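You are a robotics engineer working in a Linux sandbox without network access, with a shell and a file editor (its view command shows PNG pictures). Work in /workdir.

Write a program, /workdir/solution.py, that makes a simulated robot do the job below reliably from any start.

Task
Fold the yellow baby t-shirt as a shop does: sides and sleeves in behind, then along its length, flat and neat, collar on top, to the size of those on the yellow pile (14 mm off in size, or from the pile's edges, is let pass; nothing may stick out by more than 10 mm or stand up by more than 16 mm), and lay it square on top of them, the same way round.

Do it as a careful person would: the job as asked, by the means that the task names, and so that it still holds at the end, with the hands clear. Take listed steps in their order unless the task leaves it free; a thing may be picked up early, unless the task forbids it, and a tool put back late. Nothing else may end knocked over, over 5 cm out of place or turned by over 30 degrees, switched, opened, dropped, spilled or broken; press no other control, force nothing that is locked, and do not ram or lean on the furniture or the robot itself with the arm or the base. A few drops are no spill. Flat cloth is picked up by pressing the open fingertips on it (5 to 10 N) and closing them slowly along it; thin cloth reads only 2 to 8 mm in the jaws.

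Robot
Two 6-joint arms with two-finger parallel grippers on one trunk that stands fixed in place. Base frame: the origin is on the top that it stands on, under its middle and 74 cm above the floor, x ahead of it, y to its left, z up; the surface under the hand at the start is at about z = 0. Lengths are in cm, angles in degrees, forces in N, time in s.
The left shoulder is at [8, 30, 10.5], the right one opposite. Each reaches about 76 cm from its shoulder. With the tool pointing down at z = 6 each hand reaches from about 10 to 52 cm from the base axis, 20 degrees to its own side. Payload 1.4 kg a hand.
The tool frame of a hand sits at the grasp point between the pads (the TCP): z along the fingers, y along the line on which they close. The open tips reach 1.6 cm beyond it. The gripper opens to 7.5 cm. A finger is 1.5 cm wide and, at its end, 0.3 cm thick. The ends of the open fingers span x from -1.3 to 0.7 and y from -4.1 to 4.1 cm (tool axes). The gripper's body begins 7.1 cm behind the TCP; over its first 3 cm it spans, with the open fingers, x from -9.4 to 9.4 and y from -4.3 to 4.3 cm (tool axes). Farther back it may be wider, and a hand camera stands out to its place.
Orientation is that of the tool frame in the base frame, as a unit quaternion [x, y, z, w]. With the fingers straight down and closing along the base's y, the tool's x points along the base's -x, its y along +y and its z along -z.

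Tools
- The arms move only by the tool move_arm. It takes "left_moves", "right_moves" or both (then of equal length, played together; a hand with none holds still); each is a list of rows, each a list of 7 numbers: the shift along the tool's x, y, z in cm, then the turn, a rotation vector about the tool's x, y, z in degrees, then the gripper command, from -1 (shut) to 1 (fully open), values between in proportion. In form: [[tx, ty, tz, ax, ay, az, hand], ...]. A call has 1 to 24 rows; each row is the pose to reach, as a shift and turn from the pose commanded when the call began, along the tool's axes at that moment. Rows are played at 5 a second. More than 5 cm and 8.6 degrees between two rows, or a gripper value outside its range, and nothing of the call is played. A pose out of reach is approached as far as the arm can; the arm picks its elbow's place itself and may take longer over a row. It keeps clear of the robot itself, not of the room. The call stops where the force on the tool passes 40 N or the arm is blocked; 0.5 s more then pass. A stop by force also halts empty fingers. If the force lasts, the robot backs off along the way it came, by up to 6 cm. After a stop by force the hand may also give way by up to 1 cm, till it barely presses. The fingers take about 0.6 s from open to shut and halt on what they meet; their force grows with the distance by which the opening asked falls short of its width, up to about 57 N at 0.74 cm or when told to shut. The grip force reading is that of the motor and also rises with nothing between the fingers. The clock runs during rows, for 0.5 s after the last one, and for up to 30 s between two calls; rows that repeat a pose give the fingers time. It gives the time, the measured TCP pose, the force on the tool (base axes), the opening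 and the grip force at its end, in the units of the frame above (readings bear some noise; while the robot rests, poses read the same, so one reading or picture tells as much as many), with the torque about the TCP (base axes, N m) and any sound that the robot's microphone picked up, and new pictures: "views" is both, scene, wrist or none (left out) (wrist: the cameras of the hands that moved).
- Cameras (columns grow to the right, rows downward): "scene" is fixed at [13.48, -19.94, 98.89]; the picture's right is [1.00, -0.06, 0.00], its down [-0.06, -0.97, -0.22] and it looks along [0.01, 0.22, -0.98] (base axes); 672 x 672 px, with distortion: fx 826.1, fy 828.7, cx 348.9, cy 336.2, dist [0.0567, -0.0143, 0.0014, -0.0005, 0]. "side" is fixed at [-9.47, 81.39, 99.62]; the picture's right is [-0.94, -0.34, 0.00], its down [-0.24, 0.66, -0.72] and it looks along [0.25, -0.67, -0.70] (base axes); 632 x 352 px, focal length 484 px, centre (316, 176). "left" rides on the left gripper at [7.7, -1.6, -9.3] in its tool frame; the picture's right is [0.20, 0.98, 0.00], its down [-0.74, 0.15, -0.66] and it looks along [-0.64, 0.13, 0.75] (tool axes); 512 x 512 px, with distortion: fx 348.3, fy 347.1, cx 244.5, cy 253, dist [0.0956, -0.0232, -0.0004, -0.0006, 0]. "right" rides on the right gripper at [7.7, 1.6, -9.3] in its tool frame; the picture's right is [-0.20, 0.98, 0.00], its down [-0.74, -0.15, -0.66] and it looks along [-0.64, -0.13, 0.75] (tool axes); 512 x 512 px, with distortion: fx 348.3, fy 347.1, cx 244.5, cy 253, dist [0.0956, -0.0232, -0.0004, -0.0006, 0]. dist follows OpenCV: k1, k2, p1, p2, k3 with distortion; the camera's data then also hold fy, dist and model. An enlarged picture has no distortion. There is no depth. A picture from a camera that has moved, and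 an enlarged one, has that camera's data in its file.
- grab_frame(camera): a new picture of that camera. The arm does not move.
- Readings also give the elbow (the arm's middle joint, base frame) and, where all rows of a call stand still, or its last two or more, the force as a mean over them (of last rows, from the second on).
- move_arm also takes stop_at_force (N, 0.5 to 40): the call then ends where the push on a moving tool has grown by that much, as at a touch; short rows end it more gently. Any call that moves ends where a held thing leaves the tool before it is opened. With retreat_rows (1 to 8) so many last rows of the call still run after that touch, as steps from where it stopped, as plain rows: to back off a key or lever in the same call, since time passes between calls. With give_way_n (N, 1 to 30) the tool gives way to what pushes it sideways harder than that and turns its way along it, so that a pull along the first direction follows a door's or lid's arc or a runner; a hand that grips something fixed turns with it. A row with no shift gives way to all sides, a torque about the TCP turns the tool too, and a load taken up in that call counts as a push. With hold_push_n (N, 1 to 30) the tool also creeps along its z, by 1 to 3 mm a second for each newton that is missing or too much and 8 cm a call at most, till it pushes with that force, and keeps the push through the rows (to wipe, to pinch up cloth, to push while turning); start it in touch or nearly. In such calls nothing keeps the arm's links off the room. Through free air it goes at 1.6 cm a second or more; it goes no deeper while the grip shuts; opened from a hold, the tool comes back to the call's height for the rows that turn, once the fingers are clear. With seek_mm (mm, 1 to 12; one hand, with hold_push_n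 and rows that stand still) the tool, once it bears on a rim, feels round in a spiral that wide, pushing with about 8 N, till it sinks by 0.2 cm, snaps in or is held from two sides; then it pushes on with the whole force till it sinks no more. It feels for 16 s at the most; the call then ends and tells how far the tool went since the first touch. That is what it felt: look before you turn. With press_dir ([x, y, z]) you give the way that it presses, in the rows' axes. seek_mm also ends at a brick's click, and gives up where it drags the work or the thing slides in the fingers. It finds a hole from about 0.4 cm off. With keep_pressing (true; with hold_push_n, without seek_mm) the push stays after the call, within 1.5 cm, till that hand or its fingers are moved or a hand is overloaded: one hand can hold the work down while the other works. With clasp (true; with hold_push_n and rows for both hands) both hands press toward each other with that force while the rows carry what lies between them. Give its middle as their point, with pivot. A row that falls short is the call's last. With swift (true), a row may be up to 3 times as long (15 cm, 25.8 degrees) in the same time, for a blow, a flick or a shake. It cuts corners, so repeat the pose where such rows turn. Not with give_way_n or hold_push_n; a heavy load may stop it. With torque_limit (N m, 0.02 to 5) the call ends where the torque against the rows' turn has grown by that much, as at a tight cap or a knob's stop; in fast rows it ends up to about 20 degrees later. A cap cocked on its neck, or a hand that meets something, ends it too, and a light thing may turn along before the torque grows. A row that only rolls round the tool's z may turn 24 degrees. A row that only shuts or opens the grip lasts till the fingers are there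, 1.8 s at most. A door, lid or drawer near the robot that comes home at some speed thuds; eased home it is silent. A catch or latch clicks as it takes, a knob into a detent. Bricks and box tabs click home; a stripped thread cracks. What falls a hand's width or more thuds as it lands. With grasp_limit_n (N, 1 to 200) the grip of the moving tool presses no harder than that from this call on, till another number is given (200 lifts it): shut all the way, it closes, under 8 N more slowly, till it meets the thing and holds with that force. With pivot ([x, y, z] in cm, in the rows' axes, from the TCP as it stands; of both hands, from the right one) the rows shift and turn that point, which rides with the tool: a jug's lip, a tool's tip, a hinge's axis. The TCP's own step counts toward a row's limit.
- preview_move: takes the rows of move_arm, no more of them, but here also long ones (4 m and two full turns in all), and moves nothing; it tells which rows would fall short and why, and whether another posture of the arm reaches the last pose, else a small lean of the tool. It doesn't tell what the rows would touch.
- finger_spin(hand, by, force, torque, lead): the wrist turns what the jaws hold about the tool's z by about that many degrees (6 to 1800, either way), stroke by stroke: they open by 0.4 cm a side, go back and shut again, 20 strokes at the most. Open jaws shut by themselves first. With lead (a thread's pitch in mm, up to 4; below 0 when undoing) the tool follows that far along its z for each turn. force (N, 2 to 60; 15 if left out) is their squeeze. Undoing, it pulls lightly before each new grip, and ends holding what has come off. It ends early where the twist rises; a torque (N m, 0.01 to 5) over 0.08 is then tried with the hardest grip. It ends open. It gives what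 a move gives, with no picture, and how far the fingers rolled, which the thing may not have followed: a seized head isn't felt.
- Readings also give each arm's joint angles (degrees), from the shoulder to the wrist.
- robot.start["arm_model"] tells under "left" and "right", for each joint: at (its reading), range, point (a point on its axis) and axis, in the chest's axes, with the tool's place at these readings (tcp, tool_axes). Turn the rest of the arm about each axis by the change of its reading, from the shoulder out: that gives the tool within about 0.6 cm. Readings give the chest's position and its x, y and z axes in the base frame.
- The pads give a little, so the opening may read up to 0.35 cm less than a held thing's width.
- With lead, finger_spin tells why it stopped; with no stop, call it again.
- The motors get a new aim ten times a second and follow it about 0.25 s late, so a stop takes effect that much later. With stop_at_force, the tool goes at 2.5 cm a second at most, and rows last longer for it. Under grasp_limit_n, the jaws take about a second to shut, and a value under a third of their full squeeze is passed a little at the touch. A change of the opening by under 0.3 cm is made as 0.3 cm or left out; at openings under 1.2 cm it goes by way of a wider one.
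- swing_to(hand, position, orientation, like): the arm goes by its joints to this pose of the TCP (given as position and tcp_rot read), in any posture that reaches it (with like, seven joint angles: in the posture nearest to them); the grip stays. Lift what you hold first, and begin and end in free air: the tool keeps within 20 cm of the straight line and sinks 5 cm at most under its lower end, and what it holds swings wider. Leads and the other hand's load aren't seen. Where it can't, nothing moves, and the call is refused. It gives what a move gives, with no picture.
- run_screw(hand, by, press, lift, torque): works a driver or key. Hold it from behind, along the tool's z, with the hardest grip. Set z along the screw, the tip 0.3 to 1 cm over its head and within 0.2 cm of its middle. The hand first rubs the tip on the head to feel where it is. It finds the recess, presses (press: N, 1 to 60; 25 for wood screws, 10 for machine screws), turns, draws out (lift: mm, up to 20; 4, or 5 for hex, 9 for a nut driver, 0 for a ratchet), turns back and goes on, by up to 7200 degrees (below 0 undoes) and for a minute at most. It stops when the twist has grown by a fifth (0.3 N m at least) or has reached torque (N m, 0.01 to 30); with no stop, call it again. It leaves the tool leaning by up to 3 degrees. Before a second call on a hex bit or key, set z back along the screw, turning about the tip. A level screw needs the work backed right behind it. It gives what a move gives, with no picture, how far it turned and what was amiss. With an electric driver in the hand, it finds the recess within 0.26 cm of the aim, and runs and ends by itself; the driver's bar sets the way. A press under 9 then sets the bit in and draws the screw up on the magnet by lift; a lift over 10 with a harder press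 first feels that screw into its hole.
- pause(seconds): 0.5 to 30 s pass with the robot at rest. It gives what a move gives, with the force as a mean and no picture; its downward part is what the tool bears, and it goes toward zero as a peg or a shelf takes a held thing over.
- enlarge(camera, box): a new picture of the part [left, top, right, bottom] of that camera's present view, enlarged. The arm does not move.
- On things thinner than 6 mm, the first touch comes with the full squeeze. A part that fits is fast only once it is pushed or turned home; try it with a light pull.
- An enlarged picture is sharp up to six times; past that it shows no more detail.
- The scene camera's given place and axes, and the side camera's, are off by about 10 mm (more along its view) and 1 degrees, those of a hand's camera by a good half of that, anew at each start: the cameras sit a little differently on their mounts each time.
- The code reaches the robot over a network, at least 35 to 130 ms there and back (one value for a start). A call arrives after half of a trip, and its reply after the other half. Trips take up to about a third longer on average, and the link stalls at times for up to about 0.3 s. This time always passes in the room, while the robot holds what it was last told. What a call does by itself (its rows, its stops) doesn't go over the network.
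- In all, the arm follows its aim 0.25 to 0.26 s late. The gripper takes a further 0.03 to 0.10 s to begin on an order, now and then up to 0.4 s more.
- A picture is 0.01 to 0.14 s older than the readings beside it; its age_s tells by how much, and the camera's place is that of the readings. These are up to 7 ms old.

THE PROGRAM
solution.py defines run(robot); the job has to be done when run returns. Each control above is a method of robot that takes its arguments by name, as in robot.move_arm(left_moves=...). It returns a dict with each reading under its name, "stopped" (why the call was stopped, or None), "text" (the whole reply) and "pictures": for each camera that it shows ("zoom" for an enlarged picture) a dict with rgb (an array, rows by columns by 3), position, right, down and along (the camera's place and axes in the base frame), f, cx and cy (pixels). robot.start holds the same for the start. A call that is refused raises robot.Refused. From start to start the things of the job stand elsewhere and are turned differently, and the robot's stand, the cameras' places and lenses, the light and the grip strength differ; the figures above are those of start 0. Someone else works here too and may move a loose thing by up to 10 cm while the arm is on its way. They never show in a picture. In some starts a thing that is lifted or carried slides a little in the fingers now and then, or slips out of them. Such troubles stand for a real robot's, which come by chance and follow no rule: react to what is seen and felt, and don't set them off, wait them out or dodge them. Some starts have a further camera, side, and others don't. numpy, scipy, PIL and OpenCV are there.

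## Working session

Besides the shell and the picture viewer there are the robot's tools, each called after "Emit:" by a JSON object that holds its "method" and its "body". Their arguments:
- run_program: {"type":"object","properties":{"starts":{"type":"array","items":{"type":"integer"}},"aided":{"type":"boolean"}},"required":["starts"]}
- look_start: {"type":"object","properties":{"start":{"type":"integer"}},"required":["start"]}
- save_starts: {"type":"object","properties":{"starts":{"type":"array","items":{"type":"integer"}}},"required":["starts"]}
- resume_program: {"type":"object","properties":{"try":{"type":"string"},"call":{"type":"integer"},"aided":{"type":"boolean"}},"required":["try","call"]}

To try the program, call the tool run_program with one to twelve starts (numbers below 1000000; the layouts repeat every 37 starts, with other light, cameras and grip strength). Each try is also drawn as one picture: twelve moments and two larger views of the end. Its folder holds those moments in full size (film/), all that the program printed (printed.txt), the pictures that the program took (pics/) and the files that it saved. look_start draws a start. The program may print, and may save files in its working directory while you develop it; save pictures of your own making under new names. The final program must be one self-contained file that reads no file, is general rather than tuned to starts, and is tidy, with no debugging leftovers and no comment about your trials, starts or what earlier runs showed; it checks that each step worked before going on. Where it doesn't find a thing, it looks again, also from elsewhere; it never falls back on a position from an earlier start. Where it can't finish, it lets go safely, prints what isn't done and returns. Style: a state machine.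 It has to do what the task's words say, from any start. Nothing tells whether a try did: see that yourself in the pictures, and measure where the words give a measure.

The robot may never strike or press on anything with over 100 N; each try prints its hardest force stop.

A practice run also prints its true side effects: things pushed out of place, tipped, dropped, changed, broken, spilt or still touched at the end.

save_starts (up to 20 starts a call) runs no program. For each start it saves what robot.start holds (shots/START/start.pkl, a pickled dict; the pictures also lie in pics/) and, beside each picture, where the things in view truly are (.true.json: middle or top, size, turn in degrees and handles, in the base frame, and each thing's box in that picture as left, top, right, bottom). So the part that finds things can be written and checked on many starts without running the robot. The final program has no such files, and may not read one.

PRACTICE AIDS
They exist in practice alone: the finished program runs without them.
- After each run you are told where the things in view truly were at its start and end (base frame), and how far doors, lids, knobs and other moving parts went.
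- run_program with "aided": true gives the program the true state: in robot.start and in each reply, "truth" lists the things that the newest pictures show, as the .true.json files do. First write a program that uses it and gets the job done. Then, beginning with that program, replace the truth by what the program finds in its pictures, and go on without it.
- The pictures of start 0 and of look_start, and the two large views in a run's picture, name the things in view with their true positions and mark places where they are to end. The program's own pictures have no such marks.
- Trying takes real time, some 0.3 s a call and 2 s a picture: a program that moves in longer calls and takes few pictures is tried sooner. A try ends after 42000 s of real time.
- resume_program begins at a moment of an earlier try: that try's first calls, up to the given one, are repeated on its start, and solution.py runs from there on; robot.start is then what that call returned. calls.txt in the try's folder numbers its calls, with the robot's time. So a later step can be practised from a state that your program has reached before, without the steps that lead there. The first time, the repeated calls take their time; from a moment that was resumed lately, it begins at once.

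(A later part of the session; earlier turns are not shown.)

```bash
cd /workdir; cat src/job.py
```

```text
from hands import *

# ---------------------------------------------------------------- the job

SHIRT_LENGTH = 33.8
FLAT = Pattern(("hem", (0, 0), (12.5, 0)), ("side", (12.5, 0), (12.9, 19.7)), ("sleeve", (12.9, 19.7), (16.3, 19.3)),
               ("sleeve", (16.3, 19.3), (20.1, 25.2)), ("sleeve", (20.1, 25.2), (13.2, 29.6)),
               ("shoulder", (13.2, 29.6), (6.2, 32.1)), ("collar", (6.2, 32.1), (4.4, SHIRT_LENGTH)),
               ("collar", (4.4, SHIRT_LENGTH), (0, 32.8)))
BODY_ONLY = Pattern(("hem", (0, 0), (12.5, 0)), ("side", (12.5, 0), (12.8, 14)))
STRIP = Pattern(("hem", (0, 0), (5.8, 0)), ("side", (5.8, 0), (8.2, 31)), ("shoulder", (8.2, 31), (6.2, 32.1)),
                ("collar", (6.2, 32.1), (4.4, SHIRT_LENGTH)), ("collar", (4.4, SHIRT_LENGTH), (0, 32.8)))
FOLDED = Pattern(("crease", (0, -8.3), (6.5, -8.1)), ("side", (6.9, -7.4), (7.8, 5.6)),
                 ("shoulder", (7.6, 5.9), (4.4, 8.3)), ("neck", (4.4, 8.3), (0, 7.3)))
BODY_EDGES = ("hem", "side", "shoulder", "collar")
PRINT_PLACE = np.array([.45, -4.5])
PACKET_HALF, PACKET_HEIGHT = PILE_HALF + (-.25, .2), 2
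SIDE_CREASE, HALF_WIDTH, TAPER, HEM_SHORT, HEM_HALF, HEM_LEAN = 9.45, 7.45, 4.2, 2.8, 4.5, 55
HEM_SCOOPS = ((28, 0), (30, -12), (34, -5), (30, -22))
NEAR = np.arange(-30, 31, 10)
PATS = [(2.7, -3.3), (-2.7, -3.3), (-2.7, -6.3), (2.7, -6.3)]
STRETCHES = [(0, along) for along in (3, 0, -3.5, -6.5)]
TOP_PATS = [(across * (-1) ** row, along) for row, along in enumerate((-1, -4, -7, 2, 5)) for across in (2.4, -2.4)]
MIDDLE_PATS = [(1.6, 2), (-1.6, 2), (-1.6, -1), (1.6, -1), (1.6, -3.5), (-1.6, -3.5)]
# Holding the hem: (x, height, firmness, speed) until the shirt hangs still, then (x from the hem's place, ...) to lay it.
HEM_RISE = ((37.5, 22, HOLD, 16), (45.5, 37, LOOSE, 16), (45.5, 36.9, LOOSE, .2), (53.5, 37, LOOSE, 8), (53.5, 36.9, LOOSE, .1))
HEM_FALL = ((32, 29.5, LOOSE, 8), (21.5, 19, HOLD, 8), (12, 9, HOLD, 12), (5.3, 3.2, HOLD, 12))
SIDE_PATS = [(6.8, along) for along in (17, 22, 27)] + [(0, 27), (0, 23)] + [(-6.8, along) for along in (27, 22, 17)]
GRIP_BELOW, GRIP_DEPTH, ALL_LAYERS, REST, SINK, AHEAD = 5, 3.3, .45, 1.2, .8, 10
# The fingers' slope out of the cloth when it is raised by 0, 90, 135 and 180 degrees.
SLOPES_TOWARD, SLOPES_AWAY = (90 - SCOOP_LEAN, 0, -25, -20), (90 - SCOOP_LEAN, -10, -13, -16)
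LANDING_DRIFT, SLIDING_DRIFT = np.array([-.15, .4]), .45
SEARCH_PLACES = [(x, y) for x in (22, 40) for y in (0, 22, -22)]
# The state that looks again after each state that ran into trouble.
LOOK_AGAIN = {"spread": "look_over", "draw_out": "look_over", "turn_over": "look_over", "draw_sleeves": "look_over",
              "fold_side": "check_sides", "tuck_hem": "check_sides", "press_sides": "check_sides",
              "fold_length": "check_length", "stack": "check_stack"}
MOST_VISITS, MOST_FRESH_STARTS, MOST_TROUBLES_IN_A_STATE, MOST_STROKES = 60, 5, 3, 2


class Spoiled(Trouble):
    """The folding has to begin anew."""


def folded_shirt(shapes, neat, expected):
    """The frame of a shop-folded shirt on top of a pile, and the share of its outline that shows.

    The outline is blurred by the shirts below, so on a neat shirt the print has its say too.
    Near the expected frame, the print and a part of the outline will do.
    """
    found, within = [(0, None)], 1 if neat else 1.8
    for shape in shapes[:3]:
        shape = shape.top()
        duck = shape.print_frame()
        if duck is None:
            continue
        frame = duck.shifted(*-PRINT_PLACE)
        if expected and distance(frame.origin, expected.origin) < 6 and FOLDED.share(shape, frame, within=within) > .45:
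            found.append((.1, frame))
        for turn in (0, 90, 180, 270) if shape.area < 400 else ():
            frame = FOLDED.fit(shape, duck.angle + turn + np.arange(-40, 41, 10))
            share = FOLDED.share(shape, frame, within=within)
            if distance(frame.local(duck.origin), PRINT_PLACE) > 1 + within or share < .75:
                continue
            shown = share * np.mean(~look_up(shape.hidden, frame.point(*FOLDED.points.T)))
            if neat and not look_up(shape.hidden, duck.origin + 3 * heading(np.arange(0, 360, 45))).any():
                askew = wrap(duck.angle - frame.angle)
                frame = frame.shifted(0, 0, .4 * askew * (abs(askew) < 6))
                frame = frame.shifted(*.7 * (frame.local(duck.origin) - PRINT_PLACE))
            found.append((shown, frame))
    return max(found, key=lambda f: f[0])[::-1]


def reach_across(frame):
    """Half the extent of a pile along y."""
    return np.abs([frame.left[1], frame.up[1]]) @ PILE_HALF


class Job(Hands):
    """Each state looks, acts and returns the next state; None ends the job."""

    def __init__(self, robot):
        super().__init__(robot)
        self.home = self.place = self.edge = self.shape = self.frame = self.pile_view = self.flared = None
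        self.fold_order, self.sides_folded, self.half_length = HANDS, 0, PILE_HALF[1]
        self.hangs = self.layings = self.strokes = self.tucks = self.nudges = 0
        self.smoothings = self.slides = self.fresh_starts = 0
        self.toward_robot = self.doubtful = self.pile_moved = self.stacked = False
        self.visits, self.troubles = Counter(), Counter()

    def work(self):
        state = self.learn_arms
        while state:
            state = self.step(state)

    def step(self, state):
        """Run one state. After trouble let go and look again; if that does not help, begin anew or give up."""
        name = state.__name__
        self.visits[name] += 1
        if self.visits[name] > MOST_VISITS:
            return self.give_up
        try:
            return state()
        except Trouble as trouble:
            print(f"{name}: {trouble}")
            self.log("TROUBLE", trouble)
            self.troubles[name] += 1
            self.recover()
            if isinstance(trouble, Spoiled):
                return self.start_over
            if self.troubles[name] <= MOST_TROUBLES_IN_A_STATE:
                return getattr(self, LOOK_AGAIN.get(name, name))
            return self.give_up if self.place is None or self.stacked or name == "put_back" else self.start_over

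    def recover(self):
        """Set down what is held, let go and get the arms clear, each as far as it can be done."""
        for step in (lambda: self.shape and self.lower(self.shape.centre), self.release, self.park):
            try:
                step()
            except Trouble as trouble:
                print(f"letting go: {trouble}")
                if step == self.park:
                    self.part_arms()

    @property
    def loaded(self):
        return self.pile_top > PILE_HEIGHT

    @property
    def tolerance(self):
        """How far a size or an edge may be off; less is asked with each fresh start."""
        return 1.3 + .15 * self.fresh_starts

    # -------- finding things

    def find_pile(self):
        """Look for the pile from above, and with the hands' cameras if too little of it shows."""
        self.park()
        shapes = Map([self.scene()], self.pile_top - .4).shapes()
        frame, shown = folded_shirt(shapes, not self.loaded, self.pile)
        if shown < .7:
            blobs = [s.centre for s in shapes if abs(s.centre[1]) > 15]
            guesses = [f.origin for f in (frame, self.pile) if f] + sorted(blobs, key=lambda b: -abs(b[1]))[:1]
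            frame = self.search_pile(guesses + [np.array([25, y]) for y in (48, -48, 32, -32)])
            self.park()
        if self.home is None:
            self.home = frame
        elif not self.pile_moved and distance(frame.origin, self.pile.origin) > 3:
            self.home = Frame(self.home.origin + frame.origin - self.pile.origin,
                              self.home.angle + frame.angle - self.pile.angle)
        self.pile, self.pile_moved = frame, False

    def search_pile(self, guesses):
        for point in guesses:
            for _ in range(3):
                shapes = Map([self.overlook(point)], self.pile_top - .4).shapes()
                frame, _ = folded_shirt(shapes, not self.loaded, self.pile)
                near = [s.centre for s in shapes if distance(s.centre, point) < 20]
                if frame and distance(frame.origin, point) < 3.5:
                    return frame
                if not near:
                    break
                point = frame.origin if frame else near[0]
        raise Trouble("the pile is not found")

    def find_shirt(self, height=CLOTH_HEIGHT):
        """Look from above, and with the hands' cameras wherever the shirt goes out of that picture."""
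        self.park()
        table = Map([self.scene().blank(self.pile, PILE_HALF + 1.2, PILE_HEIGHT)], height)
        looked = [self.pile.origin]
        while len(looked) < 6:
            shape = next(iter(table.shapes()), None)
            places = SEARCH_PLACES if shape is None else (shape.outline + 3 * shape.outward)[~shape.seen]
            places = np.array([p for p in places if p[0] > 12 and min(distance(p, q) for q in looked) > 11])
            if len(places) < (1 if shape is None else 8):
                break
            near = np.linalg.norm(places[:, None] - places, axis=-1) < 10
            looked.append(places[near[np.argmax(near.sum(1))]].mean(0))
            view = self.overlook(looked[-1]).blank(self.pile, PILE_HALF + 2, PILE_HEIGHT)
            table.add(view if shape is None else register(view, at(looked[-1], 0), shape, 22, 3)[0])
        self.park()
        if not table.shapes():
            raise Trouble("the shirt is not found")
        return table.shapes()[0]

    def from_above(self, height, beside=None, half=None):
        """The outline of the pile's top as a hand's camera sees it from straight above."""
        self.park()
        view = self.overlook(self.pile.origin)
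        self.park()
        if beside is not None:
            view.blank(beside, half + .8, 0)
        shapes = [s for s in Map([view], height).shapes() if distance(s.centre, self.pile.origin) < 8]
        if not shapes:
            raise Trouble("the pile is not where it was")
        return shapes[0]

    def beside_pile(self):
        """Cloth that lies or hangs well off the pile."""
        self.park()
        return Map([self.scene().blank(self.pile, PILE_HALF + 2.5, PILE_HEIGHT + 3)], 1).shapes()

    def find_packet(self, slack=0):
        """The frame in the middle of the folded shirt, and its half sizes; a pile next to it hides its crease."""
        self.shape = self.find_shirt(PACKET_HEIGHT - .5)
        self.frame, half = self.shape.box(self.frame.angle, 40)
        self.log("NOTE K", (2 * half).round(1), round(self.frame.angle))
        if abs(self.pile.origin[1]) < 15:
            self.frame, half[1] = self.frame.shifted(0, half[1] - self.half_length), self.half_length
        self.half_length = half[1]
        if 2 * np.abs(half - PACKET_HALF).max() > self.tolerance + slack:
            raise Spoiled("the folded shirt measures {:.1f} by {:.1f} cm".format(*2 * half))
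        return self.frame, half

    def creased(self, shape, frame):
        """Whether the shirt on the pile is worth smoothing once more."""
        self.log("NOTE cr", round(shape.creases(frame, 5.5, -6.5, 2.2, True), 1))
        return self.smoothings < 3 and shape.creases(frame, 5.5, -6.5, 2.2, True) > 1.5 * self.smoothings

    def collar_end(self, frame):
        """How far along a frame at the hem the shirt reaches, also where its collar droops over the table's edge."""
        seen = frame.local(self.shape.outline)[:, 1].max()
        return max(seen, SHIRT_LENGTH - .5) if frame.point(0, seen)[0] > self.edge else seen

    def drag_pile(self, goal):
        """Press firmly on the pile and slide it, by a way that keeps clear of the arms' feet."""
        pile, self.pile = self.pile, None
        turn, way = wrap(goal.angle - pile.angle), [pile.origin, goal.origin]
        inner, (x, y) = sorted(way, key=lambda point: abs(point[1]))
        if abs(y) > 15 > abs(inner[1]):
            bends = np.array([(18, 11 * np.sign(y)), (24, 26 * np.sign(y)), (max(x, 24), 38 * np.sign(y))]
                             if inner[0] < 23 else [(inner[0] + 1, np.clip(y, -23, 23))] * (not self.loaded))
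            way[1:1] = sorted((bend for bend in bends if abs(bend[1]) <= abs(y) and distance(bend, (x, y)) > 5),
                              key=lambda bend: abs(bend[1] - pile.origin[1]))
        elif distance(*way) < abs(turn) / 3:
            way[1:1] = [goal.origin + (0, np.sign(self.home.origin[1]) * np.clip(abs(turn) / 4, 4, 10))]
        way[-1] = goal.origin + 1.2 * unit(goal.origin - way[-2])
        try:
            self.drag(way, self.pile_top - 2.7, 1.1 * turn, 1, pile.angle + 90 if self.loaded else None)
        finally:
            self.pile, self.pile_moved = goal, True

    # -------- states

    def learn_arms(self):
        """Find out how far each hand truly is from where it is read."""
        for hand in HANDS:
            if self.arm[hand] is self.model[hand]:
                self.calibrate(hand)
        self.shift({h: (0, 0, 0) for h in HANDS}, opening=4)
        return self.survey

    def survey(self):
        """Find the pile and choose where the shirt is to lie face down, making room for its sleeves."""
        self.find_pile()
        self.toward_robot = self.home.up[0] < 0
        side = np.sign(self.pile.origin[1])
        room = abs(self.pile.origin[1]) - reach_across(self.pile)
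        if room < 22:
            self.drag_pile(Frame(self.pile.origin + [0, side * (23.5 - room)], self.pile.angle))
            return self.survey
        self.park()
        edge = Map([self.scene()], 0).far_edge()
        self.edge, self.farthest = min(edge, 50), FARTHEST_X + 10 * (edge < 52)
        self.place = Frame((np.clip(self.edge - SHIRT_LENGTH + .8, 10, 12), side * min(room - 23.5, 0)), 0)
        return self.look_over

    def look_over(self):
        """Tell whether the shirt lies flat on its face, or with its hem straight and free, or neither."""
        shape = self.shape = self.find_shirt()
        frame = self.frame = FLAT.fit(shape, NEAR, BODY_EDGES)
        hem, side, shoulder, collar = (min(FLAT.share(shape, frame, (edge,), sign, 1.5) for sign in (1, -1))
                                       for edge in BODY_EDGES)
        sleeves = {h: shape.reach(frame, SIDE[h], 15, 32) for h in HANDS}
        if shape.area > 780: self.log("NOTE flat", np.round([hem, side, shoulder, collar], 1), np.round(list(sleeves.values()), 1), round(shape.area))
        face_down = shape.print_frame() is None and shape.area > 720
        creased = shape.creases(frame, 10.5, 3.5, 17) > 10 + 10 * self.layings
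        if face_down: self.log("NOTE cr", round(shape.creases(frame, 10.5, 3.5, 17)))
        if face_down and min(hem, side) > .7 and not (creased and 0 < self.layings < 3):
            collar_flat = collar > .55 or frame.point(0, SHIRT_LENGTH)[0] > self.edge + 2
            sleeves_out = min(sleeves.values()) > 20.3 - 1.2 * self.strokes - .5 * self.layings
< truncated lines 282-382 >
...eves(self):
        """Stroke both sleeves outward at once, which draws them and the shoulders flat."""
        frame, paths = self.frame, {}
        cloth = frame.local(GRID[self.shape.mask])
        drift = np.clip(self.place.local(frame.point(0, 24))[0], -2, 2)
        for hand in HANDS:
            out, jaws = SIDE[hand] * cloth[:, 0] * (cloth[:, 1] > 17), frame.angle + 20 * SIDE[hand]
            across, along = cloth[out > max(out.max() - 3.5, 12.9)].mean(0)
            start = frame.point(SIDE[hand] * min(max(abs(across) - 1.5, 14.3), out.max() - 1), along)
            end = frame.point(SIDE[hand] * 18.8 - drift * (self.strokes > 0), 23.8)
            paths[hand] = [Stop(at(start, 8), jaws), Stop(at(start, 3.5), jaws, TOUCH, speed=14),
                           Stop(at(start, -.5), jaws, TOUCH, speed=8), Stop(at(end, -.5), jaws, TOUCH, speed=5),
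                           Stop(at(end, 7), jaws, HOLD)]
        self.strokes += 1
        plan = self.plan(paths)
        self.play(plan, 1, opening=2.6)
        self.confirm(self.shape)
        self.play(plan)
        return self.look_over

    def fold_side(self):
        """Fold one side and its sleeve onto the back, by the cuff; the crease runs a little inward toward the hem."""
        hand, frame, crease = self.fold_order[self.sides_folded], self.frame, SIDE_CREASE
        if self.sides_folded:
            crease += np.clip(HALF_WIDTH - self.shape.reach(frame, -SIDE[hand], 16, 28), -1, 1)
        cuff = self.shape.farthest(SIDE[hand] * frame.left)
        across, along = frame.local(cuff)
        target = frame.point(2 * SIDE[hand] * crease - across, along + TAPER)
        self.fold_over(hand, cuff, target, -SIDE[hand] * frame.left, self.shape, -3.3 * frame.up)
        return self.check_sides

    def check_sides(self):
        """Tell by the shirt's width how many sides are folded, and measure how far those reach."""
        shape = self.shape = self.find_shirt(.7)
        width = shape.reach(self.frame, 1, 14, 40) + shape.reach(self.frame, -1, 14, 40)
        self.sides_folded = int(width < 33) + int(width < 22)
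        if not self.sides_folded:
            return self.look_over
        if self.sides_folded == 1:
            self.frame = FLAT.fit(shape, NEAR, BODY_EDGES, SIDE[self.fold_order[1]])
        else:
            self.frame = STRIP.fit(shape, NEAR, stretch=.2)
        for hand in self.fold_order[:self.sides_folded]:
            self.log("NOTE", hand[0], np.round([shape.reach(self.frame, SIDE[hand], a, a + 5) for a in (0, 8, 16, 21, 26)], 1))
            hem, waist, upper = (shape.reach(self.frame, SIDE[hand], *part) for part in ((-3, 8), (10, 14), (14, 31)))
            flared = hem > min(max(7.2, waist + .7), 8.5) + .4 * self.tucks
            if (hem < 4.2 or not 6.4 < upper < 10.2 or flared and self.tucks > 3
                    or self.collar_end(self.frame) - self.frame.local(shape.outline)[:, 1].min() < SHIRT_LENGTH - 2.5):
                raise Spoiled(f"the {hand} side is not folded straight")
            if flared:
                self.flared = hand
                return self.tuck_hem
        return self.fold_side if self.sides_folded == 1 else self.press_sides

    def tuck_hem(self):
        """Turn in a corner of the hem that has not followed its side."""
        hand, frame, shape = self.flared, self.frame, self.shape
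        out, low = SIDE[hand] * frame.left, shape.outline[frame.local(shape.outline)[:, 1] < 8]
        corner = low[np.argmax(low @ (out - .5 * frame.up))]
        self.tucks += 1
        self.fold_over(hand, shape.edge(corner + 1.2 * frame.up - 4 * out, out), frame.point(1.5 * SIDE[hand], 1.4), -out, shape)
        return self.check_sides

    def press_sides(self):
        """Pat the side folds and the sleeves down, so that they keep their place."""
        self.pat(self.frame, SIDE_PATS, 0, 2.6)
        return self.fold_length

    def fold_length(self):
        """Take the hem by both sides and lay it on the shoulders."""
        shape = self.shape = self.find_shirt(.7)
        strip = STRIP.fit(shape, NEAR, stretch=.2)
        top, ways = self.collar_end(strip), []
        middle = (shape.reach(strip, 1, 23, 29) - shape.reach(strip, -1, 23, 29)) / 2
        self.frame = strip.shifted(0, top - PILE_HALF[1])
        for lean, skew in HEM_SCOOPS:
            grips, paths = side_scoops(shape, strip, 2, 1.8, lean, skew, turn=-strip.angle), {}
            half = distance(grips["left"].shut, grips["right"].shut) / 2
            for hand, grip in grips.items():
                end = strip.point(middle + SIDE[hand] * min(half, HEM_HALF), top - HEM_SHORT - 2)
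                inward = -SIDE[hand] * strip.left
                paths[hand] = grip.approach(2.5) + [Stop(at(grip.shut, 1), grip.jaws, STEADY, grip.lean, speed=9)]
                paths[hand] += arc(grip.shut, end, grip.jaws, .6, 2.6, lean=HEM_LEAN * inward, roll=180 * SIDE[hand])
                paths[hand] += leaving(paths[hand][-1], -2.2 * inward)
            plan = self.plan_grips(paths, grips, 3)
            self.log("hem", lean, skew, round(plan.cost), round(plan.clash, 1))
            ways.append((plan.cost + abs(skew) + lean - 28 + 100 * max(plan.clash, 0), paths, grips))
        cost, paths, grips = min(ways, key=lambda way: way[0])
        better = np.array([min(self.edge - 28.5, 14), 0]) - strip.origin
        if cost > 100 and np.linalg.norm(better) > .8 and self.nudges < 2:
            self.nudges += 1
            self.drag([strip.point(0, 20), strip.point(0, 20) + np.clip(better, -4, 4)], -.3, -strip.angle)
            return self.check_sides
        self.let_go(self.take(paths, grips, shape, thin=False))
        return self.check_length

    def check_length(self):
        """Tell whether the hem has been folded over, and draw the folded shirt back from the table's edge."""
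        self.shape = self.find_shirt(.7)
        if np.ptp(self.shape.outline @ self.frame.up) > SHIRT_LENGTH - 6:
            return self.check_sides
        if (beyond := self.frame.point(0, PILE_HALF[1])[0] - self.edge) > 1.5:
            self.drag([self.shape.centre, self.shape.centre - (beyond + 1, 0)], .2)
        return self.press

    def press(self):
        """Pat the folds down."""
        self.pat(self.find_packet(1.3)[0], PATS, 0, WIDE)
        return self.turn_packet

    def stations(self):
        """Where the folded shirt and the pile are to lie, in line and crease to crease, for turning it over."""
        side = np.sign(self.home.origin[1])
        if self.toward_robot:
            nearer = np.clip(44 - self.edge, 0, 1.5)
            return Frame((37 - nearer, -6 * side), 0), Frame((17 - nearer, side), 180)
        return Frame((17.5, 0), 180), Frame((38.3, 0), 0)

    def allowance(self):
        """How far off the pile's middle the shirt has to lie, since sliding the pile back will shift it a little."""
        return -SLIDING_DRIFT * unit(self.pile.local(self.home.origin))

    def turn_packet(self):
        """Slide the folded shirt to its station."""
        packet, goal = self.find_packet()[0], self.stations()[0]
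        self.log("NOTE cr", round(self.shape.creases(packet, 5.5, -7.3, 3)))
        if self.shape.creases(packet, 5.5, -7.3, 3) > 11 + 3 * self.fresh_starts:
            raise Spoiled("the folded shirt is rumpled")
        turn = wrap(goal.angle - packet.angle)
        if abs(turn) < 6 and distance(packet.origin, goal.origin) < 2:
            return self.fetch_pile
        if abs(turn) > 100:
            turn, goal = turn / 2, Frame((28, 0), 0)
        self.drag([packet.origin, goal.origin], .2, 1.05 * turn)
        self.frame = Frame(goal.origin, packet.angle + turn)
        return self.turn_packet

    def fetch_pile(self):
        """Slide the pile to its station."""
        self.find_pile()
        goal = self.stations()[1]
        if distance(self.pile.origin, goal.origin) < 2 and abs(wrap(goal.angle - self.pile.angle)) < 10:
            return self.stack
        self.drag_pile(goal)
        return self.fetch_pile

    def stack(self):
        """Lift the folded shirt by its shoulders and hem together, and turn it over onto the pile."""
        packet, half = self.find_packet(.4)
        self.pile_view = FOLDED.fit(self.from_above(PILE_HEIGHT - .6, packet, half), self.pile.angle + np.arange(-5, 6, 5))
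        self.log("NOTE V", self.pile.local(self.pile_view.origin).round(1), round(wrap(self.pile_view.angle - self.pile.angle), 1))
        if distance(self.pile_view.origin, self.pile.origin) > 3:
            return self.fetch_pile
        goal = self.pile.shifted(*self.allowance() - LANDING_DRIFT, 180)
        depth, paths = GRIP_DEPTH + .4 * self.troubles["stack"], {}
        grips = side_scoops(self.shape, packet, half[1] - GRIP_BELOW, depth, SCOOP_LEAN, FLIP_SKEW, ALL_LAYERS)
        slopes = SLOPES_TOWARD if self.toward_robot else SLOPES_AWAY
        for hand, grip in grips.items():
            across, along = packet.local(grip.shut)
            drop, top = along + half[1], PILE_HEIGHT + REST
            lift = [(packet, drop * heading(raised) + [-half[1], 1], raised, 12) for raised in (0, 30, 60)]
            carry = [(packet, (-half[1] + 1, top + drop), 90, 12), (goal, (half[1] - .5, top + drop), 90, 10)]
            lay = [(goal, drop * heading(raised) + [half[1], top - SINK * np.sin(np.radians(raised))], min(raised + AHEAD, 180), 7)
                   for raised in (100, 120, 140, 160, 180)]
            paths[hand] = grip.approach(2.5) + [
                tipped(frame, across, *place, raised, np.interp(raised, [0, 90, 135, 180], slopes), speed)
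                for frame, place, raised, speed in lift + carry + lay]
            paths[hand] += leaving(paths[hand][-1], -3.5 * unit(paths[hand][-1].lean))
        plan = self.take(paths, grips, self.shape, thin=False)
        self.pile_top, self.smoothings = PILE_HEIGHT + PACKET_HEIGHT, 0
        self.let_go(plan, 2.2)
        return self.check_stack

    def check_stack(self):
        """Tell whether the shirt is on the pile or has not been lifted."""
        if self.loaded and self.beside_pile():
            raise Spoiled("the shirt has not all come onto the pile")
        return self.smooth if self.loaded else self.turn_packet

    def smooth(self):
        """Draw the slack out of the front."""
        self.stretch(self.pile, STRETCHES, PILE_HEIGHT + .2)
        self.smoothings += 1
        return self.pat_down

    def pat_down(self):
        """Press the shirt flat on the pile."""
        self.pat(self.pile, MIDDLE_PATS if self.stacked else TOP_PATS, PILE_HEIGHT + .1, WIDE)
        return self.inspect if self.stacked else self.square_up

    def square_up(self):
        """Measure the shirt against the pile as it was seen before."""
        shape = self.from_above(PILE_HEIGHT + 1.2)
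        frame, duck = Frame(self.pile_view.origin, self.pile.angle).shifted(*self.allowance()), shape.print_frame()
        outline = frame.local(shape.outline[shape.seen])
        beyond = np.array([outline.max(0), -outline.min(0)]) - PILE_HALF
        self.log("NOTE Q", -beyond[1].round(1), beyond[0].round(1), duck and frame.local(duck.origin).round(1))
        if duck is None or max(beyond.max() + .2, np.abs([*beyond, beyond.sum(0)]).max()) > self.tolerance + .15:
            raise Spoiled("the shirt does not lie square on the pile")
        if self.creased(shape, frame):
            return self.smooth
        self.stacked, self.smoothings = True, 1
        return self.put_back

    def put_back(self):
        """Slide the pile back to its place; each further slide has to be more needed."""
        self.find_pile()
        off = max(distance(self.pile.origin, self.home.origin) / 5, abs(wrap(self.home.angle - self.pile.angle)) / 30)
        if off > min(.45 + .08 * self.slides, .8):
            self.slides += 1
            self.drag_pile(self.home)
            return self.put_back
        self.slides = 0
        return self.pat_down if self.stacked else self.survey

    def inspect(self):
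        """Make sure that the sliding has left the shirt square and smooth on the pile."""
        shape = self.from_above(PILE_HEIGHT + 1.2)
        frame, half = shape.box(self.pile.angle, 12)
        self.log("NOTE I", (2 * half).round(1))
        if shape.print_frame() is None or 2 * (half - PILE_HALF).max() > self.tolerance + .6:
            raise Spoiled("the shirt has slipped on the pile")
        return self.smooth if self.creased(shape, frame) else self.finish

    def finish(self):
        """Hold the hands clear."""
        self.go({h: [Stop(CLEAR * [1, SIDE[h], 1])] for h in HANDS}, opening=WIDE)

    def start_over(self):
        """Clear the table for folding the shirt anew."""
        self.fresh_starts, self.stacked = self.fresh_starts + 1, False
        if self.fresh_starts > MOST_FRESH_STARTS:
            return self.give_up
        self.troubles.clear()
        self.hangs, self.layings, self.strokes, self.slides, self.doubtful = 0, 0, MOST_STROKES + 1, 0, True
        if self.loaded:
            return self.take_off
        return self.put_back if abs(self.pile.origin[1]) < 15 else self.survey

    def take_off(self):
        """Pinch the shirt, lift it off the pile and set it down out of the pile's way."""
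        beside, end = self.beside_pile(), np.array([26, 0])
        if abs(self.pile.origin[1]) < 15:
            end = np.array([max(self.stations()[0].origin[0], 21), -14 * np.sign(self.home.origin[1])])
        spot, floor = (beside[0].centre, 0) if beside else (self.pile.origin, PILE_HEIGHT + .5)
        hand, grip = "left" if spot[1] + end[1] > 0 else "right", Grip(spot, self.pile.left, 1)
        path = [stop.shifted((0, 0, floor)) for stop in grip.approach()]
        path += [Stop(at(self.away_from_foot(hand, point), 33), grip.jaws, LOOSE, speed=12) for point in (spot, (spot + end) / 2)]
        path += [Stop(at(end, height), grip.jaws, LOOSE, speed=speed) for height, speed in ((33, 12), (32.9, .1), (6, 12))]
        plan = self.plan_grips({hand: path + leaving(path[-1], np.array([0, SIDE[hand]]))}, {hand: grip}, 3)
        self.play(plan, 3, opening=grip.opening)
        self.pinch({hand: grip})
        self.let_go(plan, 4)
        if not self.beside_pile():
            raise Trouble("the shirt is still on the pile")
        self.pile_top = PILE_HEIGHT
        return self.put_back

    def give_up(self):
        """Put the pile back if that can be done, and say what is left."""
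        try:
            for _ in range(6 if self.home else 0):
                if self.put_back() != self.put_back:
                    break
            self.finish()
        except Trouble as trouble:
            print(f"Not done: the pile may be out of its place ({trouble}).")
        if not self.stacked:
            print("Not done: the shirt does not lie folded and square on the pile.")


def run(robot):
    Job(robot).work()
```

```bash
cd /workdir; sed -n 280,385p src/job.py; cat src/hands.py
```

```text
            collar_flat = collar > .55 or frame.point(0, SHIRT_LENGTH)[0] > self.edge + 2
            sleeves_out = min(sleeves.values()) > 20.3 - 1.2 * self.strokes - .5 * self.layings
            if collar_flat and sleeves_out and shoulder > .6 and 0 < self.strokes <= MOST_STROKES:
                self.fold_order = sorted(HANDS, key=sleeves.get)
                self.sides_folded = self.tucks = self.nudges = 0
                return self.fold_side
            if collar_flat and self.strokes < MOST_STROKES and min(sleeves.values()) > 13.3:
                return self.draw_sleeves
        if face_down and 0 < self.layings < 3 and hem > .7:
            return self.draw_out
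        frame = self.frame = BODY_ONLY.fit(shape, 180 + NEAR)
        share, corners = BODY_ONLY.share(shape, frame), shape.gaps(frame.point(np.array([12.2, -12.2]), np.zeros(2)))
        if shape.area > 420: self.log("NOTE rect", round(share, 2), corners.round(1))
        if self.hangs > 2 or self.hangs and (share < .78 or corners.max() > 5) and not shape.hung_square():
            self.doubtful = True
        return self.turn_over if shape.area > 420 and share > .9 and corners.max() < 2.1 else self.spread

    def hang(self, hand, half, jaws):
        """Stops that hold a cuff up until the shirt hangs still, and then lay it down toward the robot."""
        y, stop = self.place.origin[1] + half * SIDE[hand], min(self.edge, 45) - 23
        path = [Stop((stop + 14, y, 31), jaws, LOOSE), Stop((stop + 28, y, 30), jaws, LOOSE, speed=14),
                Stop((stop + 28, y, 29.9), jaws, LOOSE, speed=.2),
                Stop((stop + 13.8, y, 13), jaws, HOLD, speed=14), Stop((stop + 2.5, y, 3), jaws, HOLD, speed=14),
                Stop((stop, y, 1.3), jaws, HOLD, (0, -15 * SIDE[hand]), speed=12)]
        return path + leaving(path[-1], np.array([0, SIDE[hand]]))

    def hanging(self, corners):
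        """The paths, grips and final jaws' lines for hanging the shirt from two corners, the left hand's first."""
        paths, grips, jaws = {}, {}, {}
        for hand, (_, corner, end, side) in zip(HANDS, corners):
            grip = grips[hand] = Grip(corner + 1.3 * end, side, 2.2)
            jaws[hand] = grip.jaws + wrap(-90 * SIDE[hand] - grip.jaws)
            aloft = self.hang(hand, 18.2, jaws[hand])
            paths[hand] = grip.approach() + [
                Stop(at(grip.held, 5), grip.jaws, HOLD),
                Stop(at((grip.held + aloft[0].tip[:2]) / 2, 15), (grip.jaws + jaws[hand]) / 2, LOOSE)] + aloft
        return paths, grips, jaws

    def spread(self):
        """Lift the shirt by its cuffs and lay it out face up, hem away from the robot; turn it first if need be.

        Where the corners taken last were not the cuffs, another one is tried, and gently.
        """
        shape, doubtful = self.shape, self.doubtful
        front = shape.print_frame() or Frame(shape.centre, 180)
        pairs = shape.fresh_pairs() if doubtful else [shape.both_cuffs(front, 1.5 if self.hangs or shape.area > 700 else 4)[::-1]]
        askew = [wrap(90 - bearing(left[1] - right[1])) for left, right in pairs]
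        hangs, self.hangs, self.doubtful = 0 if doubtful else self.hangs, 0, False
        for pair, turn in zip(pairs, askew):
            paths, grips, jaws = self.hanging(pair)
            plan = self.plan(paths) if abs(turn) < (70 if doubtful else 35) else None
            if plan and plan.clash < -.3 and plan.cost < 100:
                break
        else:
            middle = np.array([27, self.place.origin[1]])
            if shape.area > 560:
                self.turn_spread(shape, middle, np.clip(askew[0], -95, 95))
            else:
                self.drag([shape.centre, middle], 0, 1.15 * np.clip(askew[0], -113, 113))
            return self.look_over
        self.hangs, self.layings, self.strokes = hangs + 1, 0, 0
        plan = self.take(paths, grips, shape)
        try:
            self.play(plan, 4, **({"stop_at_force": 22} if doubtful else {}))
        except Trouble as trouble:
            if "force" not in str(trouble):
                raise
            half = np.clip(distance(self.tip("left"), self.tip("right")) / 2 - 1, 9, 18.2)
            self.log("NOTE taut", round(half, 1))
            plan = self.plan({h: self.hang(h, half, jaws[h]) for h in HANDS})
        self.let_go(plan, 2.5)
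        return self.look_over

    def draw_out(self):
        """Slide the shirt away from the robot until the hands have room at its hem."""
        way = np.array([np.clip(16 - self.frame.origin[0], 0, 5), 0])
        self.turn_spread(self.shape, self.shape.centre + way, 0)
        self.shape = self.find_shirt()
        self.frame = BODY_ONLY.fit(self.shape, NEAR)
        return self.turn_over if BODY_ONLY.share(self.shape, self.frame, ("hem",)) > .6 else self.spread

    def turn_over(self):
        """Lift the shirt by its hem and lay it face down, drawing it toward the robot."""
        shape, body, grips, paths = self.shape, self.frame, {}, {}
        self.hangs, self.layings, self.strokes, self.doubtful = 0, self.layings + 1, 0, False
        hem = np.array([shape.edge(body.point(across, 6), -body.up) for across in np.arange(-13, 13.1, .2)])
        straight = hem[np.abs(body.local(hem)[:, 1]) < .8]
        for hand in HANDS:
            end = straight[np.argmax(SIDE[hand] * straight[:, 1])] - 1.3 * body.side(hand) * body.left
            grips[hand] = Grip(shape.edge(end + 3 * body.up, -body.up), body.up)
        half = distance(grips["left"].point, grips["right"].point) / 2 + 1.3
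        for hand, grip in grips.items():
            across, jaws = SIDE[hand] * half, grip.jaws + wrap(-body.angle, 180)
            x, y = self.place.point(across, 0)
            paths[hand] = grip.approach() + [Stop(at(grip.held + body.up, 7), grip.jaws, HOLD, speed=16)] + [
                Stop((start + ahead, y, height), jaws, firm, speed=speed)
                for start, part in ((min(x - 12, 0), HEM_RISE), (x, HEM_FALL)) for ahead, height, firm, speed in part]
            paths[hand].append(Stop((x + 2.3, y - .3 * SIDE[hand], 1.2), jaws, HOLD, (10, 0), 10))
            paths[hand] += leaving(paths[hand][-1], -1.9 * self.place.up)
        self.let_go(self.take(paths, grips, shape))
        return self.look_over

    def draw_sleeves(self):
        """Stroke both sleeves outward at once, which draws them and the shoulders flat."""
        frame, paths = self.frame, {}
        cloth = frame.local(GRID[self.shape.mask])
from vision import *

# ---------------------------------------------------------------- handling cloth

EMPTY = .1
HOVER = 2.2
WIDE = 7.5
SCOOP_LEAN, FLIP_SKEW = 34, 17
CAMERA, SIGHT = np.array([7.7, -1.6, -9.3]), np.array([-.46, .09, .88])
PARK, CLEAR = np.array([15, 50, 14]), np.array([38, 14, 22])
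SHOWING_PLACES = np.array([[38, 13, 11], [34, -3, 11], [19, 6, 11]])
MOST_LAG = np.array([4, 4, 0, 10, 0, 0])
DIAMOND = np.array([[1, 0, 0], [0, 1, 0], [-1, 0, 0], [0, -1, 0]])


class Grip:
    """Where a hand takes the cloth: a point on its edge, the way into it, how deep, and the fingers' lean that way."""

    firm, floor, creep, landing, least = TOUCH, -.8, .4, 6, EMPTY

    def __init__(self, point, inward, bite=2, opening=4, lean=0):
        self.point, self.inward, self.opening = np.array(point), np.array(inward), opening
        self.jaws, self.lean = bearing(inward), self.inward * lean
        self.sweep = at(self.inward * opening / 4, 0)
        self.held = self.point + self.inward * bite
        self.shut = self.held - self.sweep[:2]

    def approach(self, hover=HOVER):
        """Stops high above the cloth, twice just over it for a look and a correction, and pressing on it."""
        over = Stop(at(self.shut, hover), self.jaws, self.firm, self.lean, 14)
        return [Stop(at(self.shut, 8), self.jaws), over, over,
                Stop(at(self.shut, self.floor), self.jaws, self.firm, self.lean, self.landing)]


class Scoop(Grip):
    """A leaning grip whose lower finger slides in under a thick edge while the upper one comes straight down."""

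    firm, floor, creep, landing = LEVEL, -.4, 0, 3.5

    def __init__(self, point, inward, depth, lean, least):
        cosine, sine = heading(lean)
        opening = (depth + 1.2) / cosine
        super().__init__(point, inward, depth, opening, lean)
        self.sweep, self.shut = at(self.inward * cosine, -sine) * opening / 2, self.held
        self.least = least


def arc(start, end, jaws, rise, rest, swing=0, tilt=0, lean=0, roll=0):
    """Stops that carry a held edge over in a bow."""
    middle, way, radius = (start + end) / 2, unit(end - start), distance(start, end) / 2
    return [Stop(at(middle - way * radius * np.cos(np.pi * share) + swing * np.sin(np.pi * share),
                    .4 + (rest - .4) * share + rise * radius * np.sin(np.pi * share)),
                 jaws + roll * share, STEADY, lean - way * tilt * share, speed=14) for share in (.2, .4, .6, .8, 1)]


def leaving(stop, way):
    """Two stops that lead opened fingers off the cloth."""
    return [Stop(stop.tip + at(way, .3 * np.linalg.norm(way)), stop.jaws, STEADY, stop.lean, speed=10),
            Stop(stop.tip + at(1.7 * way, 6), stop.jaws, HOLD, .7 * stop.lean)]


def rubbing(poses, clear=4):
    """A path on which the fingertips come down, press along some poses (place, jaws' line) and go up again."""
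    (start, first), (end, last) = poses[0], poses[-1]
    return [Stop(start + (0, 0, clear + 4), first), Stop(start + (0, 0, clear), first, TOUCH, speed=14),
            Stop(start, first, TOUCH, speed=4), *(Stop(point, jaws, TOUCH, speed=8) for point, jaws in poses[1:]),
            Stop(end + (0, 0, 8), last, HOLD)]


def side_scoops(shape, frame, along, depth, lean, skew, least=EMPTY, turn=0):
    """Scoops on both side edges, their fingers turned by skew away from the collar, and both alike by turn."""
    axes = frame.shifted(0, 0, turn)
    return {h: Scoop(shape.edge(frame.point(0, along), frame.side(h) * frame.left),
                     heading(skew) @ [-frame.side(h) * axes.left, -axes.up], depth, lean, least) for h in HANDS}


def tipped(frame, across, along, height, raised, slope, speed):
    """A stop for a hand holding a side of face-down cloth whose collar end is raised about the frame's across line.

    The fingers point into the cloth at a slope out of its plane, so the cloth bends at the jaws but is not twisted.
    """
    lengthwise, face = (heading(raised - turn) @ [at(frame.up, 0), [0, 0, 1]] for turn in (0, 90))
    inward = heading(FLIP_SKEW) @ [at(-np.sign(across) * frame.left, 0), -lengthwise]
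    fingers, width = heading(slope) @ [inward, face], np.cross(face, inward)
    yaw, *lean = tool_turns(Rotation.from_matrix(np.c_[width, np.cross(fingers, width), fingers]))
    return Stop(at(frame.point(across, along), height), yaw - 90, EXACT, lean, speed)


class Hands(Motion):
    """Looking, pinching and pressing."""

    def __init__(self, robot):
        super().__init__(robot)
        self.calibration = Calibration(robot.start["pictures"]["scene"])
        self.mount = {h: np.zeros(3) for h in HANDS}

    def park(self):
        """Both arms out to their sides, clear of the scene camera's view."""
        places = {h: PARK * [1, SIDE[h], 1] for h in HANDS}
        paths = {h: [Stop(at(self.aim[h], max(self.aim[h][2], 13)), self.aim[h][3] + 90, LOOSE, self.aim[h][4:] / 2),
                     Stop(places[h])] for h in HANDS if distance(self.aim[h][:3], places[h]) > 2}
        if paths:
            self.go(paths)
        self.settle()

    def scene(self):
        view = self.calibration.view(self.robot.grab_frame(camera="scene")["pictures"]["scene"])
        for hand in HANDS:
            view.blank_balls(self.balls(hand, self.aim[hand])[0, 6:], RADII[6:] + .5)
        return view

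    def calibrate(self, hand):
        """Show the shut fingertips to the scene camera in several postures, to learn the errors of the arm."""
        self.park()
        empty, joints, pixels = self.scene(), [], []
        for i, place in enumerate(SHOWING_PLACES * [1, SIDE[hand], 1]):
            for turn in (-1) ** i * np.array([-70, -15, 15, 70]):
                way = self.arm[hand].radial(place) + turn
                self.go({hand: [Stop(place, way + 180 * (turn > 0), AIMED, 55 * heading(way))]}, opening=0)
                tip, fingers = self.tip(hand), at(heading(way), -.7)
                pixel = sighted_tip(self.scene(), empty, tip, fingers) if empty.sees(tip + 4 * DIAMOND) else None
                if pixel is not None:
                    joints.append(self.joints(hand)[0])
                    pixels.append(pixel)
        errors, agreeing = arm_errors(self.model[hand], empty, np.array(joints), pixels) if pixels else (None, 0)
        if agreeing < 10: self.log("NOTE cal", hand[0], agreeing, len(pixels))
        if agreeing < 5:
            raise Trouble(f"the {hand} fingertips are not seen")
        self.correct(hand, errors)

    def wrist(self, hand):
        """The view of a hand's camera after the last move, set right by the fingertips in it."""
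        view = View(self.reading.get("pictures", {}).get(hand) or self.robot.grab_frame(camera=hand)["pictures"][hand])
        (tip, rotation), (true_tip, true_rotation) = self.read_pose(hand), self.arm[hand].forward(self.joints(hand))
        error = mount_error(view, tip[0] - rotation[0].apply(TIP), rotation[0], self.opening(hand))
        if error is not None:
            self.mount[hand] = error
        view = view.moved(np.r_[self.mount[hand] @ view.axes, 0, 0, 0])
        return view.moved(np.r_[true_tip[0] - tip[0], (true_rotation * rotation.inv())[0].as_rotvec(degrees=True)], tip[0])

    def away_from_foot(self, hand, point):
        """The nearest place over which an arm can hold its hand high."""
        base = self.arm[hand].base
        return point + max(25 - distance(point, base), 0) * unit(point - base)

    def overlook(self, point):
        """The view of the nearer hand's camera from straight above a point, as high as the arm can hold it."""
        hand = "left" if point[1] > 5 else "right"
        point = self.away_from_foot(hand, point)
        camera, sight = CAMERA * [1, SIDE[hand], 1] - TIP, SIGHT * [1, SIDE[hand], 1]
        level = Rotation.align_vectors([[0, 0, -1]], [sight])[0]
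        rotations = Rotation.from_euler("z", np.arange(0, 360, 10)[:, None], degrees=True) * level
        for height in range(35, 24, -1):
            tips = at(point, height) - rotations.apply(camera)
            margin, balls = self.postures(hand, tips, rotations.as_matrix())
            room = np.minimum.reduce([margin / 3, body_gap(balls), rear_gap(balls[:, 0]) + 2,
                                      self.farthest - (balls[:, 0, :, 0] + RADII).max(1) + 2])
            if room.max() > 2.5:
                break
        best = np.argmax(room)
        yaw, *lean = tool_turns(rotations[best])
        self.go({hand: [Stop(tips[best], yaw - 90, AIMED, lean)]}, opening=WIDE, views="wrist")
        return self.wrist(hand)

    def offset(self, hand, shape):
        """How far the cloth near a hovering hand lies from where the scene picture had it."""
        view, tip = self.wrist(hand).blank(self.pile, PILE_HALF + 1.5, PILE_HEIGHT + .5), self.tip(hand)
        doubt = 2 if shape.map.view.sees(tip + DIAMOND * 4) else 3
        _, shift, fit = register(view, tip, shape, 8, doubt)
        self.log('REG', hand, shift.round(1), round(fit, 2))
        return -shift if fit > .8 and np.linalg.norm(shift) < doubt else np.zeros(2)

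    def confirm(self, shape):
        """Make sure that the cloth still lies where it was seen."""
        now = Map([self.scene()], shape.map.height)
        probes = shape.outline[shape.seen], shape.outward[shape.seen]
        inside, outside = (look_up(now.labels, probes[0] + depth * probes[1]) for depth in (-1.5, 1.5))
        before = look_up(shape.map.labels, probes[0] + 1.5 * probes[1])
        if np.mean((inside == TABLE) | ((outside == CLOTH) & (before == TABLE))) > .12:
            raise Trouble("the shirt has been moved")

    def plan_grips(self, paths, grips, pressing):
        """Plan with the hands where their jaws will shut, then set them back by the sweep until they press."""
        plan = self.plan(paths)
        for hand, grip in grips.items():
            plan.nodes[hand][1:plan.marks[pressing] + 1, :3] -= grip.sweep
        return plan

    def take(self, paths, grips, shape, thin=True):
        """Pinch at the paths' fourth stop and return the rest; thin cloth is first checked with the wrist cameras."""
        self.play(self.plan_grips(paths, grips, 3), 1, opening=max(g.opening for g in grips.values()),
                  views="wrist" if thin else "none")
        self.confirm(shape)
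        shifts = {h: at(self.offset(h, shape) + self.aim[h][:2] - self.tip(h)[:2], 0) if thin else 0 for h in grips}
        plan = self.plan_grips({h: [stop.shifted(shifts[h]) for stop in paths[h][2:]] for h in grips}, grips, 1)
        self.play(plan, 1)
        self.pinch(grips)
        return plan

    def fold_over(self, hand, edge, target, inward, shape, swing=0):
        """Pinch an edge of flat cloth and lay it over on a target."""
        grip, way = Grip(edge, inward), unit(target - edge)
        path = grip.approach() + arc(edge + .8 * way, target - .8 * way, grip.jaws, 1.1, 1, swing, 15)
        self.let_go(self.take({hand: path + leaving(path[-1], way)}, {hand: grip}, shape))

    def touch(self, hands, lag=.8):
        """Lower the hands until the table holds each back by about this much."""
        for _ in range(3):
            missing = {h: lag - (self.tip(h)[2] - self.aim[h][2]) for h in hands}
            deeper = {h: (0, 0, -gap) for h, gap in missing.items() if gap > .35}
            if deeper:
                self.shift(deeper, rows=2)

    def pinch(self, grips):
        """Close pressing fingers along the cloth; where they hold too little, try again."""
        scooping = any(isinstance(g, Scoop) for g in grips.values())
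        rows = 5 if scooping else 2
        for attempt in range(2 if scooping else 3):
            if attempt:
                self.shift({h: (0, 0, 0) for h in grips}, opening=max(g.opening for g in grips.values()))
                self.shift({h: at(g.creep * g.inward, 3) - g.sweep for h, g in grips.items()}, rows=2)
                self.shift({h: at(g.creep * g.inward, -3.1) for h, g in grips.items()}, rows=3)
            self.touch(grips)
            if scooping:
                self.send({h: np.r_[self.aim[h][:2], self.tip(h)[2] + .2, self.aim[h][3:]]
                           + np.linspace(0, np.r_[g.sweep[:2], .1, 0, 0, 0], 4) for h, g in grips.items()})
            self.shift({h: g.sweep * ([0, 0, 1] if scooping else 1) for h, g in grips.items()},
                       rows=rows, opening=0, over=rows)
            grips = {h: g for h, g in grips.items() if self.opening(h) < g.least}
            if not grips:
                return
        raise Trouble("the fingers do not get hold of the cloth")

    def let_go(self, plan, opening=2):
        """Carry on to the last stop but two, open the fingers there, and lead them away."""
        self.play(plan, -3)
        self.shift({h: (0, 0, 0) for h in plan.nodes}, opening=opening)
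        self.play(plan)

    def drag(self, way, height, turn=0, deeper=0, jaws=None):
        """Press open fingertips on something and draw it along, with the hand and jaws' line that suit best.

        An arm gives more the farther it reaches, so it may be sent that much deeper there.
        """
        lengths = np.r_[0, np.cumsum(np.linalg.norm(np.diff(way, axis=0), axis=1))]
        plans, shares = [], lengths / max(lengths[-1], 1e-6)
        for hand in (h for h in HANDS if distance(self.arm[h].base, way[0]) < 55):
            tips = [at(point, height - np.interp(distance(point, self.arm[hand].base), (20, 42), (0, deeper))) for point in way]
            line = self.arm[hand].radial(np.mean(way, 0)) - turn / 2 if jaws is None else jaws
            for stray in (90, 45, 0, -45):
                plan = self.plan({hand: rubbing(list(zip(tips, line + stray + turn * shares)), 4 + 1.5 * deeper)})
                plans.append((plan.cost + (jaws is not None) * abs(stray) / 5, plan))
        if not plans:
            raise Trouble("something lies out of reach")
        _, plan = min(plans, key=lambda choice: choice[0])
        self.play(plan, -2, opening=WIDE)
        self.catch_up(*plan.nodes)

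    def catch_up(self, hand):
        """Send a dragging hand on by as much as it trails; then ease the pull, so that it lifts off without a jerk."""
        goal = self.aim[hand]
        for _ in range(3):
            missing = np.clip(wrap(goal - self.measured(hand)), -MOST_LAG, MOST_LAG)
            if np.linalg.norm(missing[:2]) > .8:
                self.send({hand: self.aim[hand] + np.linspace(0, missing, 4)[1:]})
        slack = wrap(self.measured(hand) - self.aim[hand]) * (MOST_LAG > 0)
        self.send({hand: self.aim[hand] + np.linspace(0, slack, 5)[1:]})
        self.go({hand: [Stop(self.aim[hand][:3] + (0, 0, rise), self.aim[hand][3] + 90, firm, self.aim[hand][4:], 12)
                        for rise, firm in ((4, TOUCH), (9, HOLD))]})

    def turn_spread(self, shape, middle, turn):
        """Press both hands on spread-out cloth, far apart, and turn it while drawing its middle to a place."""
        paths = {}
        for hand in HANDS:
            way = 90 * SIDE[hand] - turn / 2
            radius = np.clip(distance(shape.edge(shape.centre, heading(way)), shape.centre) - 3, 7, 11.5)
            jaws = self.arm[hand].radial(middle) + 90 - turn / 2
            paths[hand] = rubbing([(at(shape.centre + share * (middle - shape.centre) + radius * heading(way + share * turn), -.3),
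                                    jaws + share * turn) for share in np.linspace(0, 1, 5)])
        self.go(paths, opening=5)

    def pressing(self, frame, spots, floor):
        """A plan for one hand that comes down at each of some places in a frame, or as near as the pole lets it."""
        points = frame.point(*np.transpose(spots))
        points[:, 0] = np.maximum(points[:, 0], 12)
        hand = min(HANDS, key=lambda h: abs(distance(self.arm[h].base, points.mean(0)) - 30))
        path = [Stop(at(points[0], floor + 8), frame.angle + 90)]
        for point in points:
            path += [Stop(at(point, floor + height), frame.angle + 90, TOUCH, speed=speed)
                     for height, speed in ((4.5, 22), (0, 10), (-.05, 3), (4.5, 22))]
        return self.plan({hand: path})

    def pat(self, frame, spots, floor, opening):
        """Press cloth flat with two fingertips."""
        self.play(self.pressing(frame, spots, floor), opening=opening)

    def stretch(self, frame, spots, floor):
        """Draw slack out of cloth by spreading two pressing fingertips on it."""
        plan = self.pressing(frame, spots, floor)
        for i in range(len(spots)):
            self.play(plan, 4 * i + 2, opening=4.2)
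            self.shift({h: (0, 0, 0) for h in plan.nodes}, rows=2, opening=WIDE, over=2)
            self.play(plan, 4 * i + 4)

    def lower(self, place):
        """Bring any cloth that hangs from the fingers down to the table, with the hands no farther apart."""
        if aloft := [h for h in HANDS if self.grip[h] < .5 and self.aim[h][2] > 4]:
            half = np.clip(distance(self.tip("left"), self.tip("right")) / 2 - .5, 5, 10) * (len(aloft) - 1)
            ends = {h: np.clip(place, (20, -6), (32, 6)) + (0, half * SIDE[h]) for h in aloft}
            paths = {h: [Stop(at(end + (4, 0), 20)), Stop(at(end, 3), speed=12)] for h, end in ends.items()}
            self.go({h: paths.get(h, [Stop(PARK * [1, SIDE[h], 1])] * 2) for h in HANDS})

    def release(self):
        """Open the fingers and lift them off whatever they touch."""
        self.shift({h: (0, 0, 0) for h in HANDS}, rows=2, opening=2.5)
        if low := [h for h in HANDS if self.aim[h][2] < 12]:
            self.shift({h: np.r_[-2.5 * np.sin(np.radians(self.aim[h][4:])), 1] for h in low}, rows=2)
            self.shift({h: (0, 0, 4) for h in low}, rows=2)

    def part_arms(self):
        """Let the robot itself find a way for each arm to its side, the higher one first."""
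        for hand in sorted(HANDS, key=lambda h: -self.aim[h][2]):
            self.aim[hand] = np.array([34, 34 * SIDE[hand], 22, 0, 25, 0], float)
            self.astray.add(hand)
            self.settle()
```

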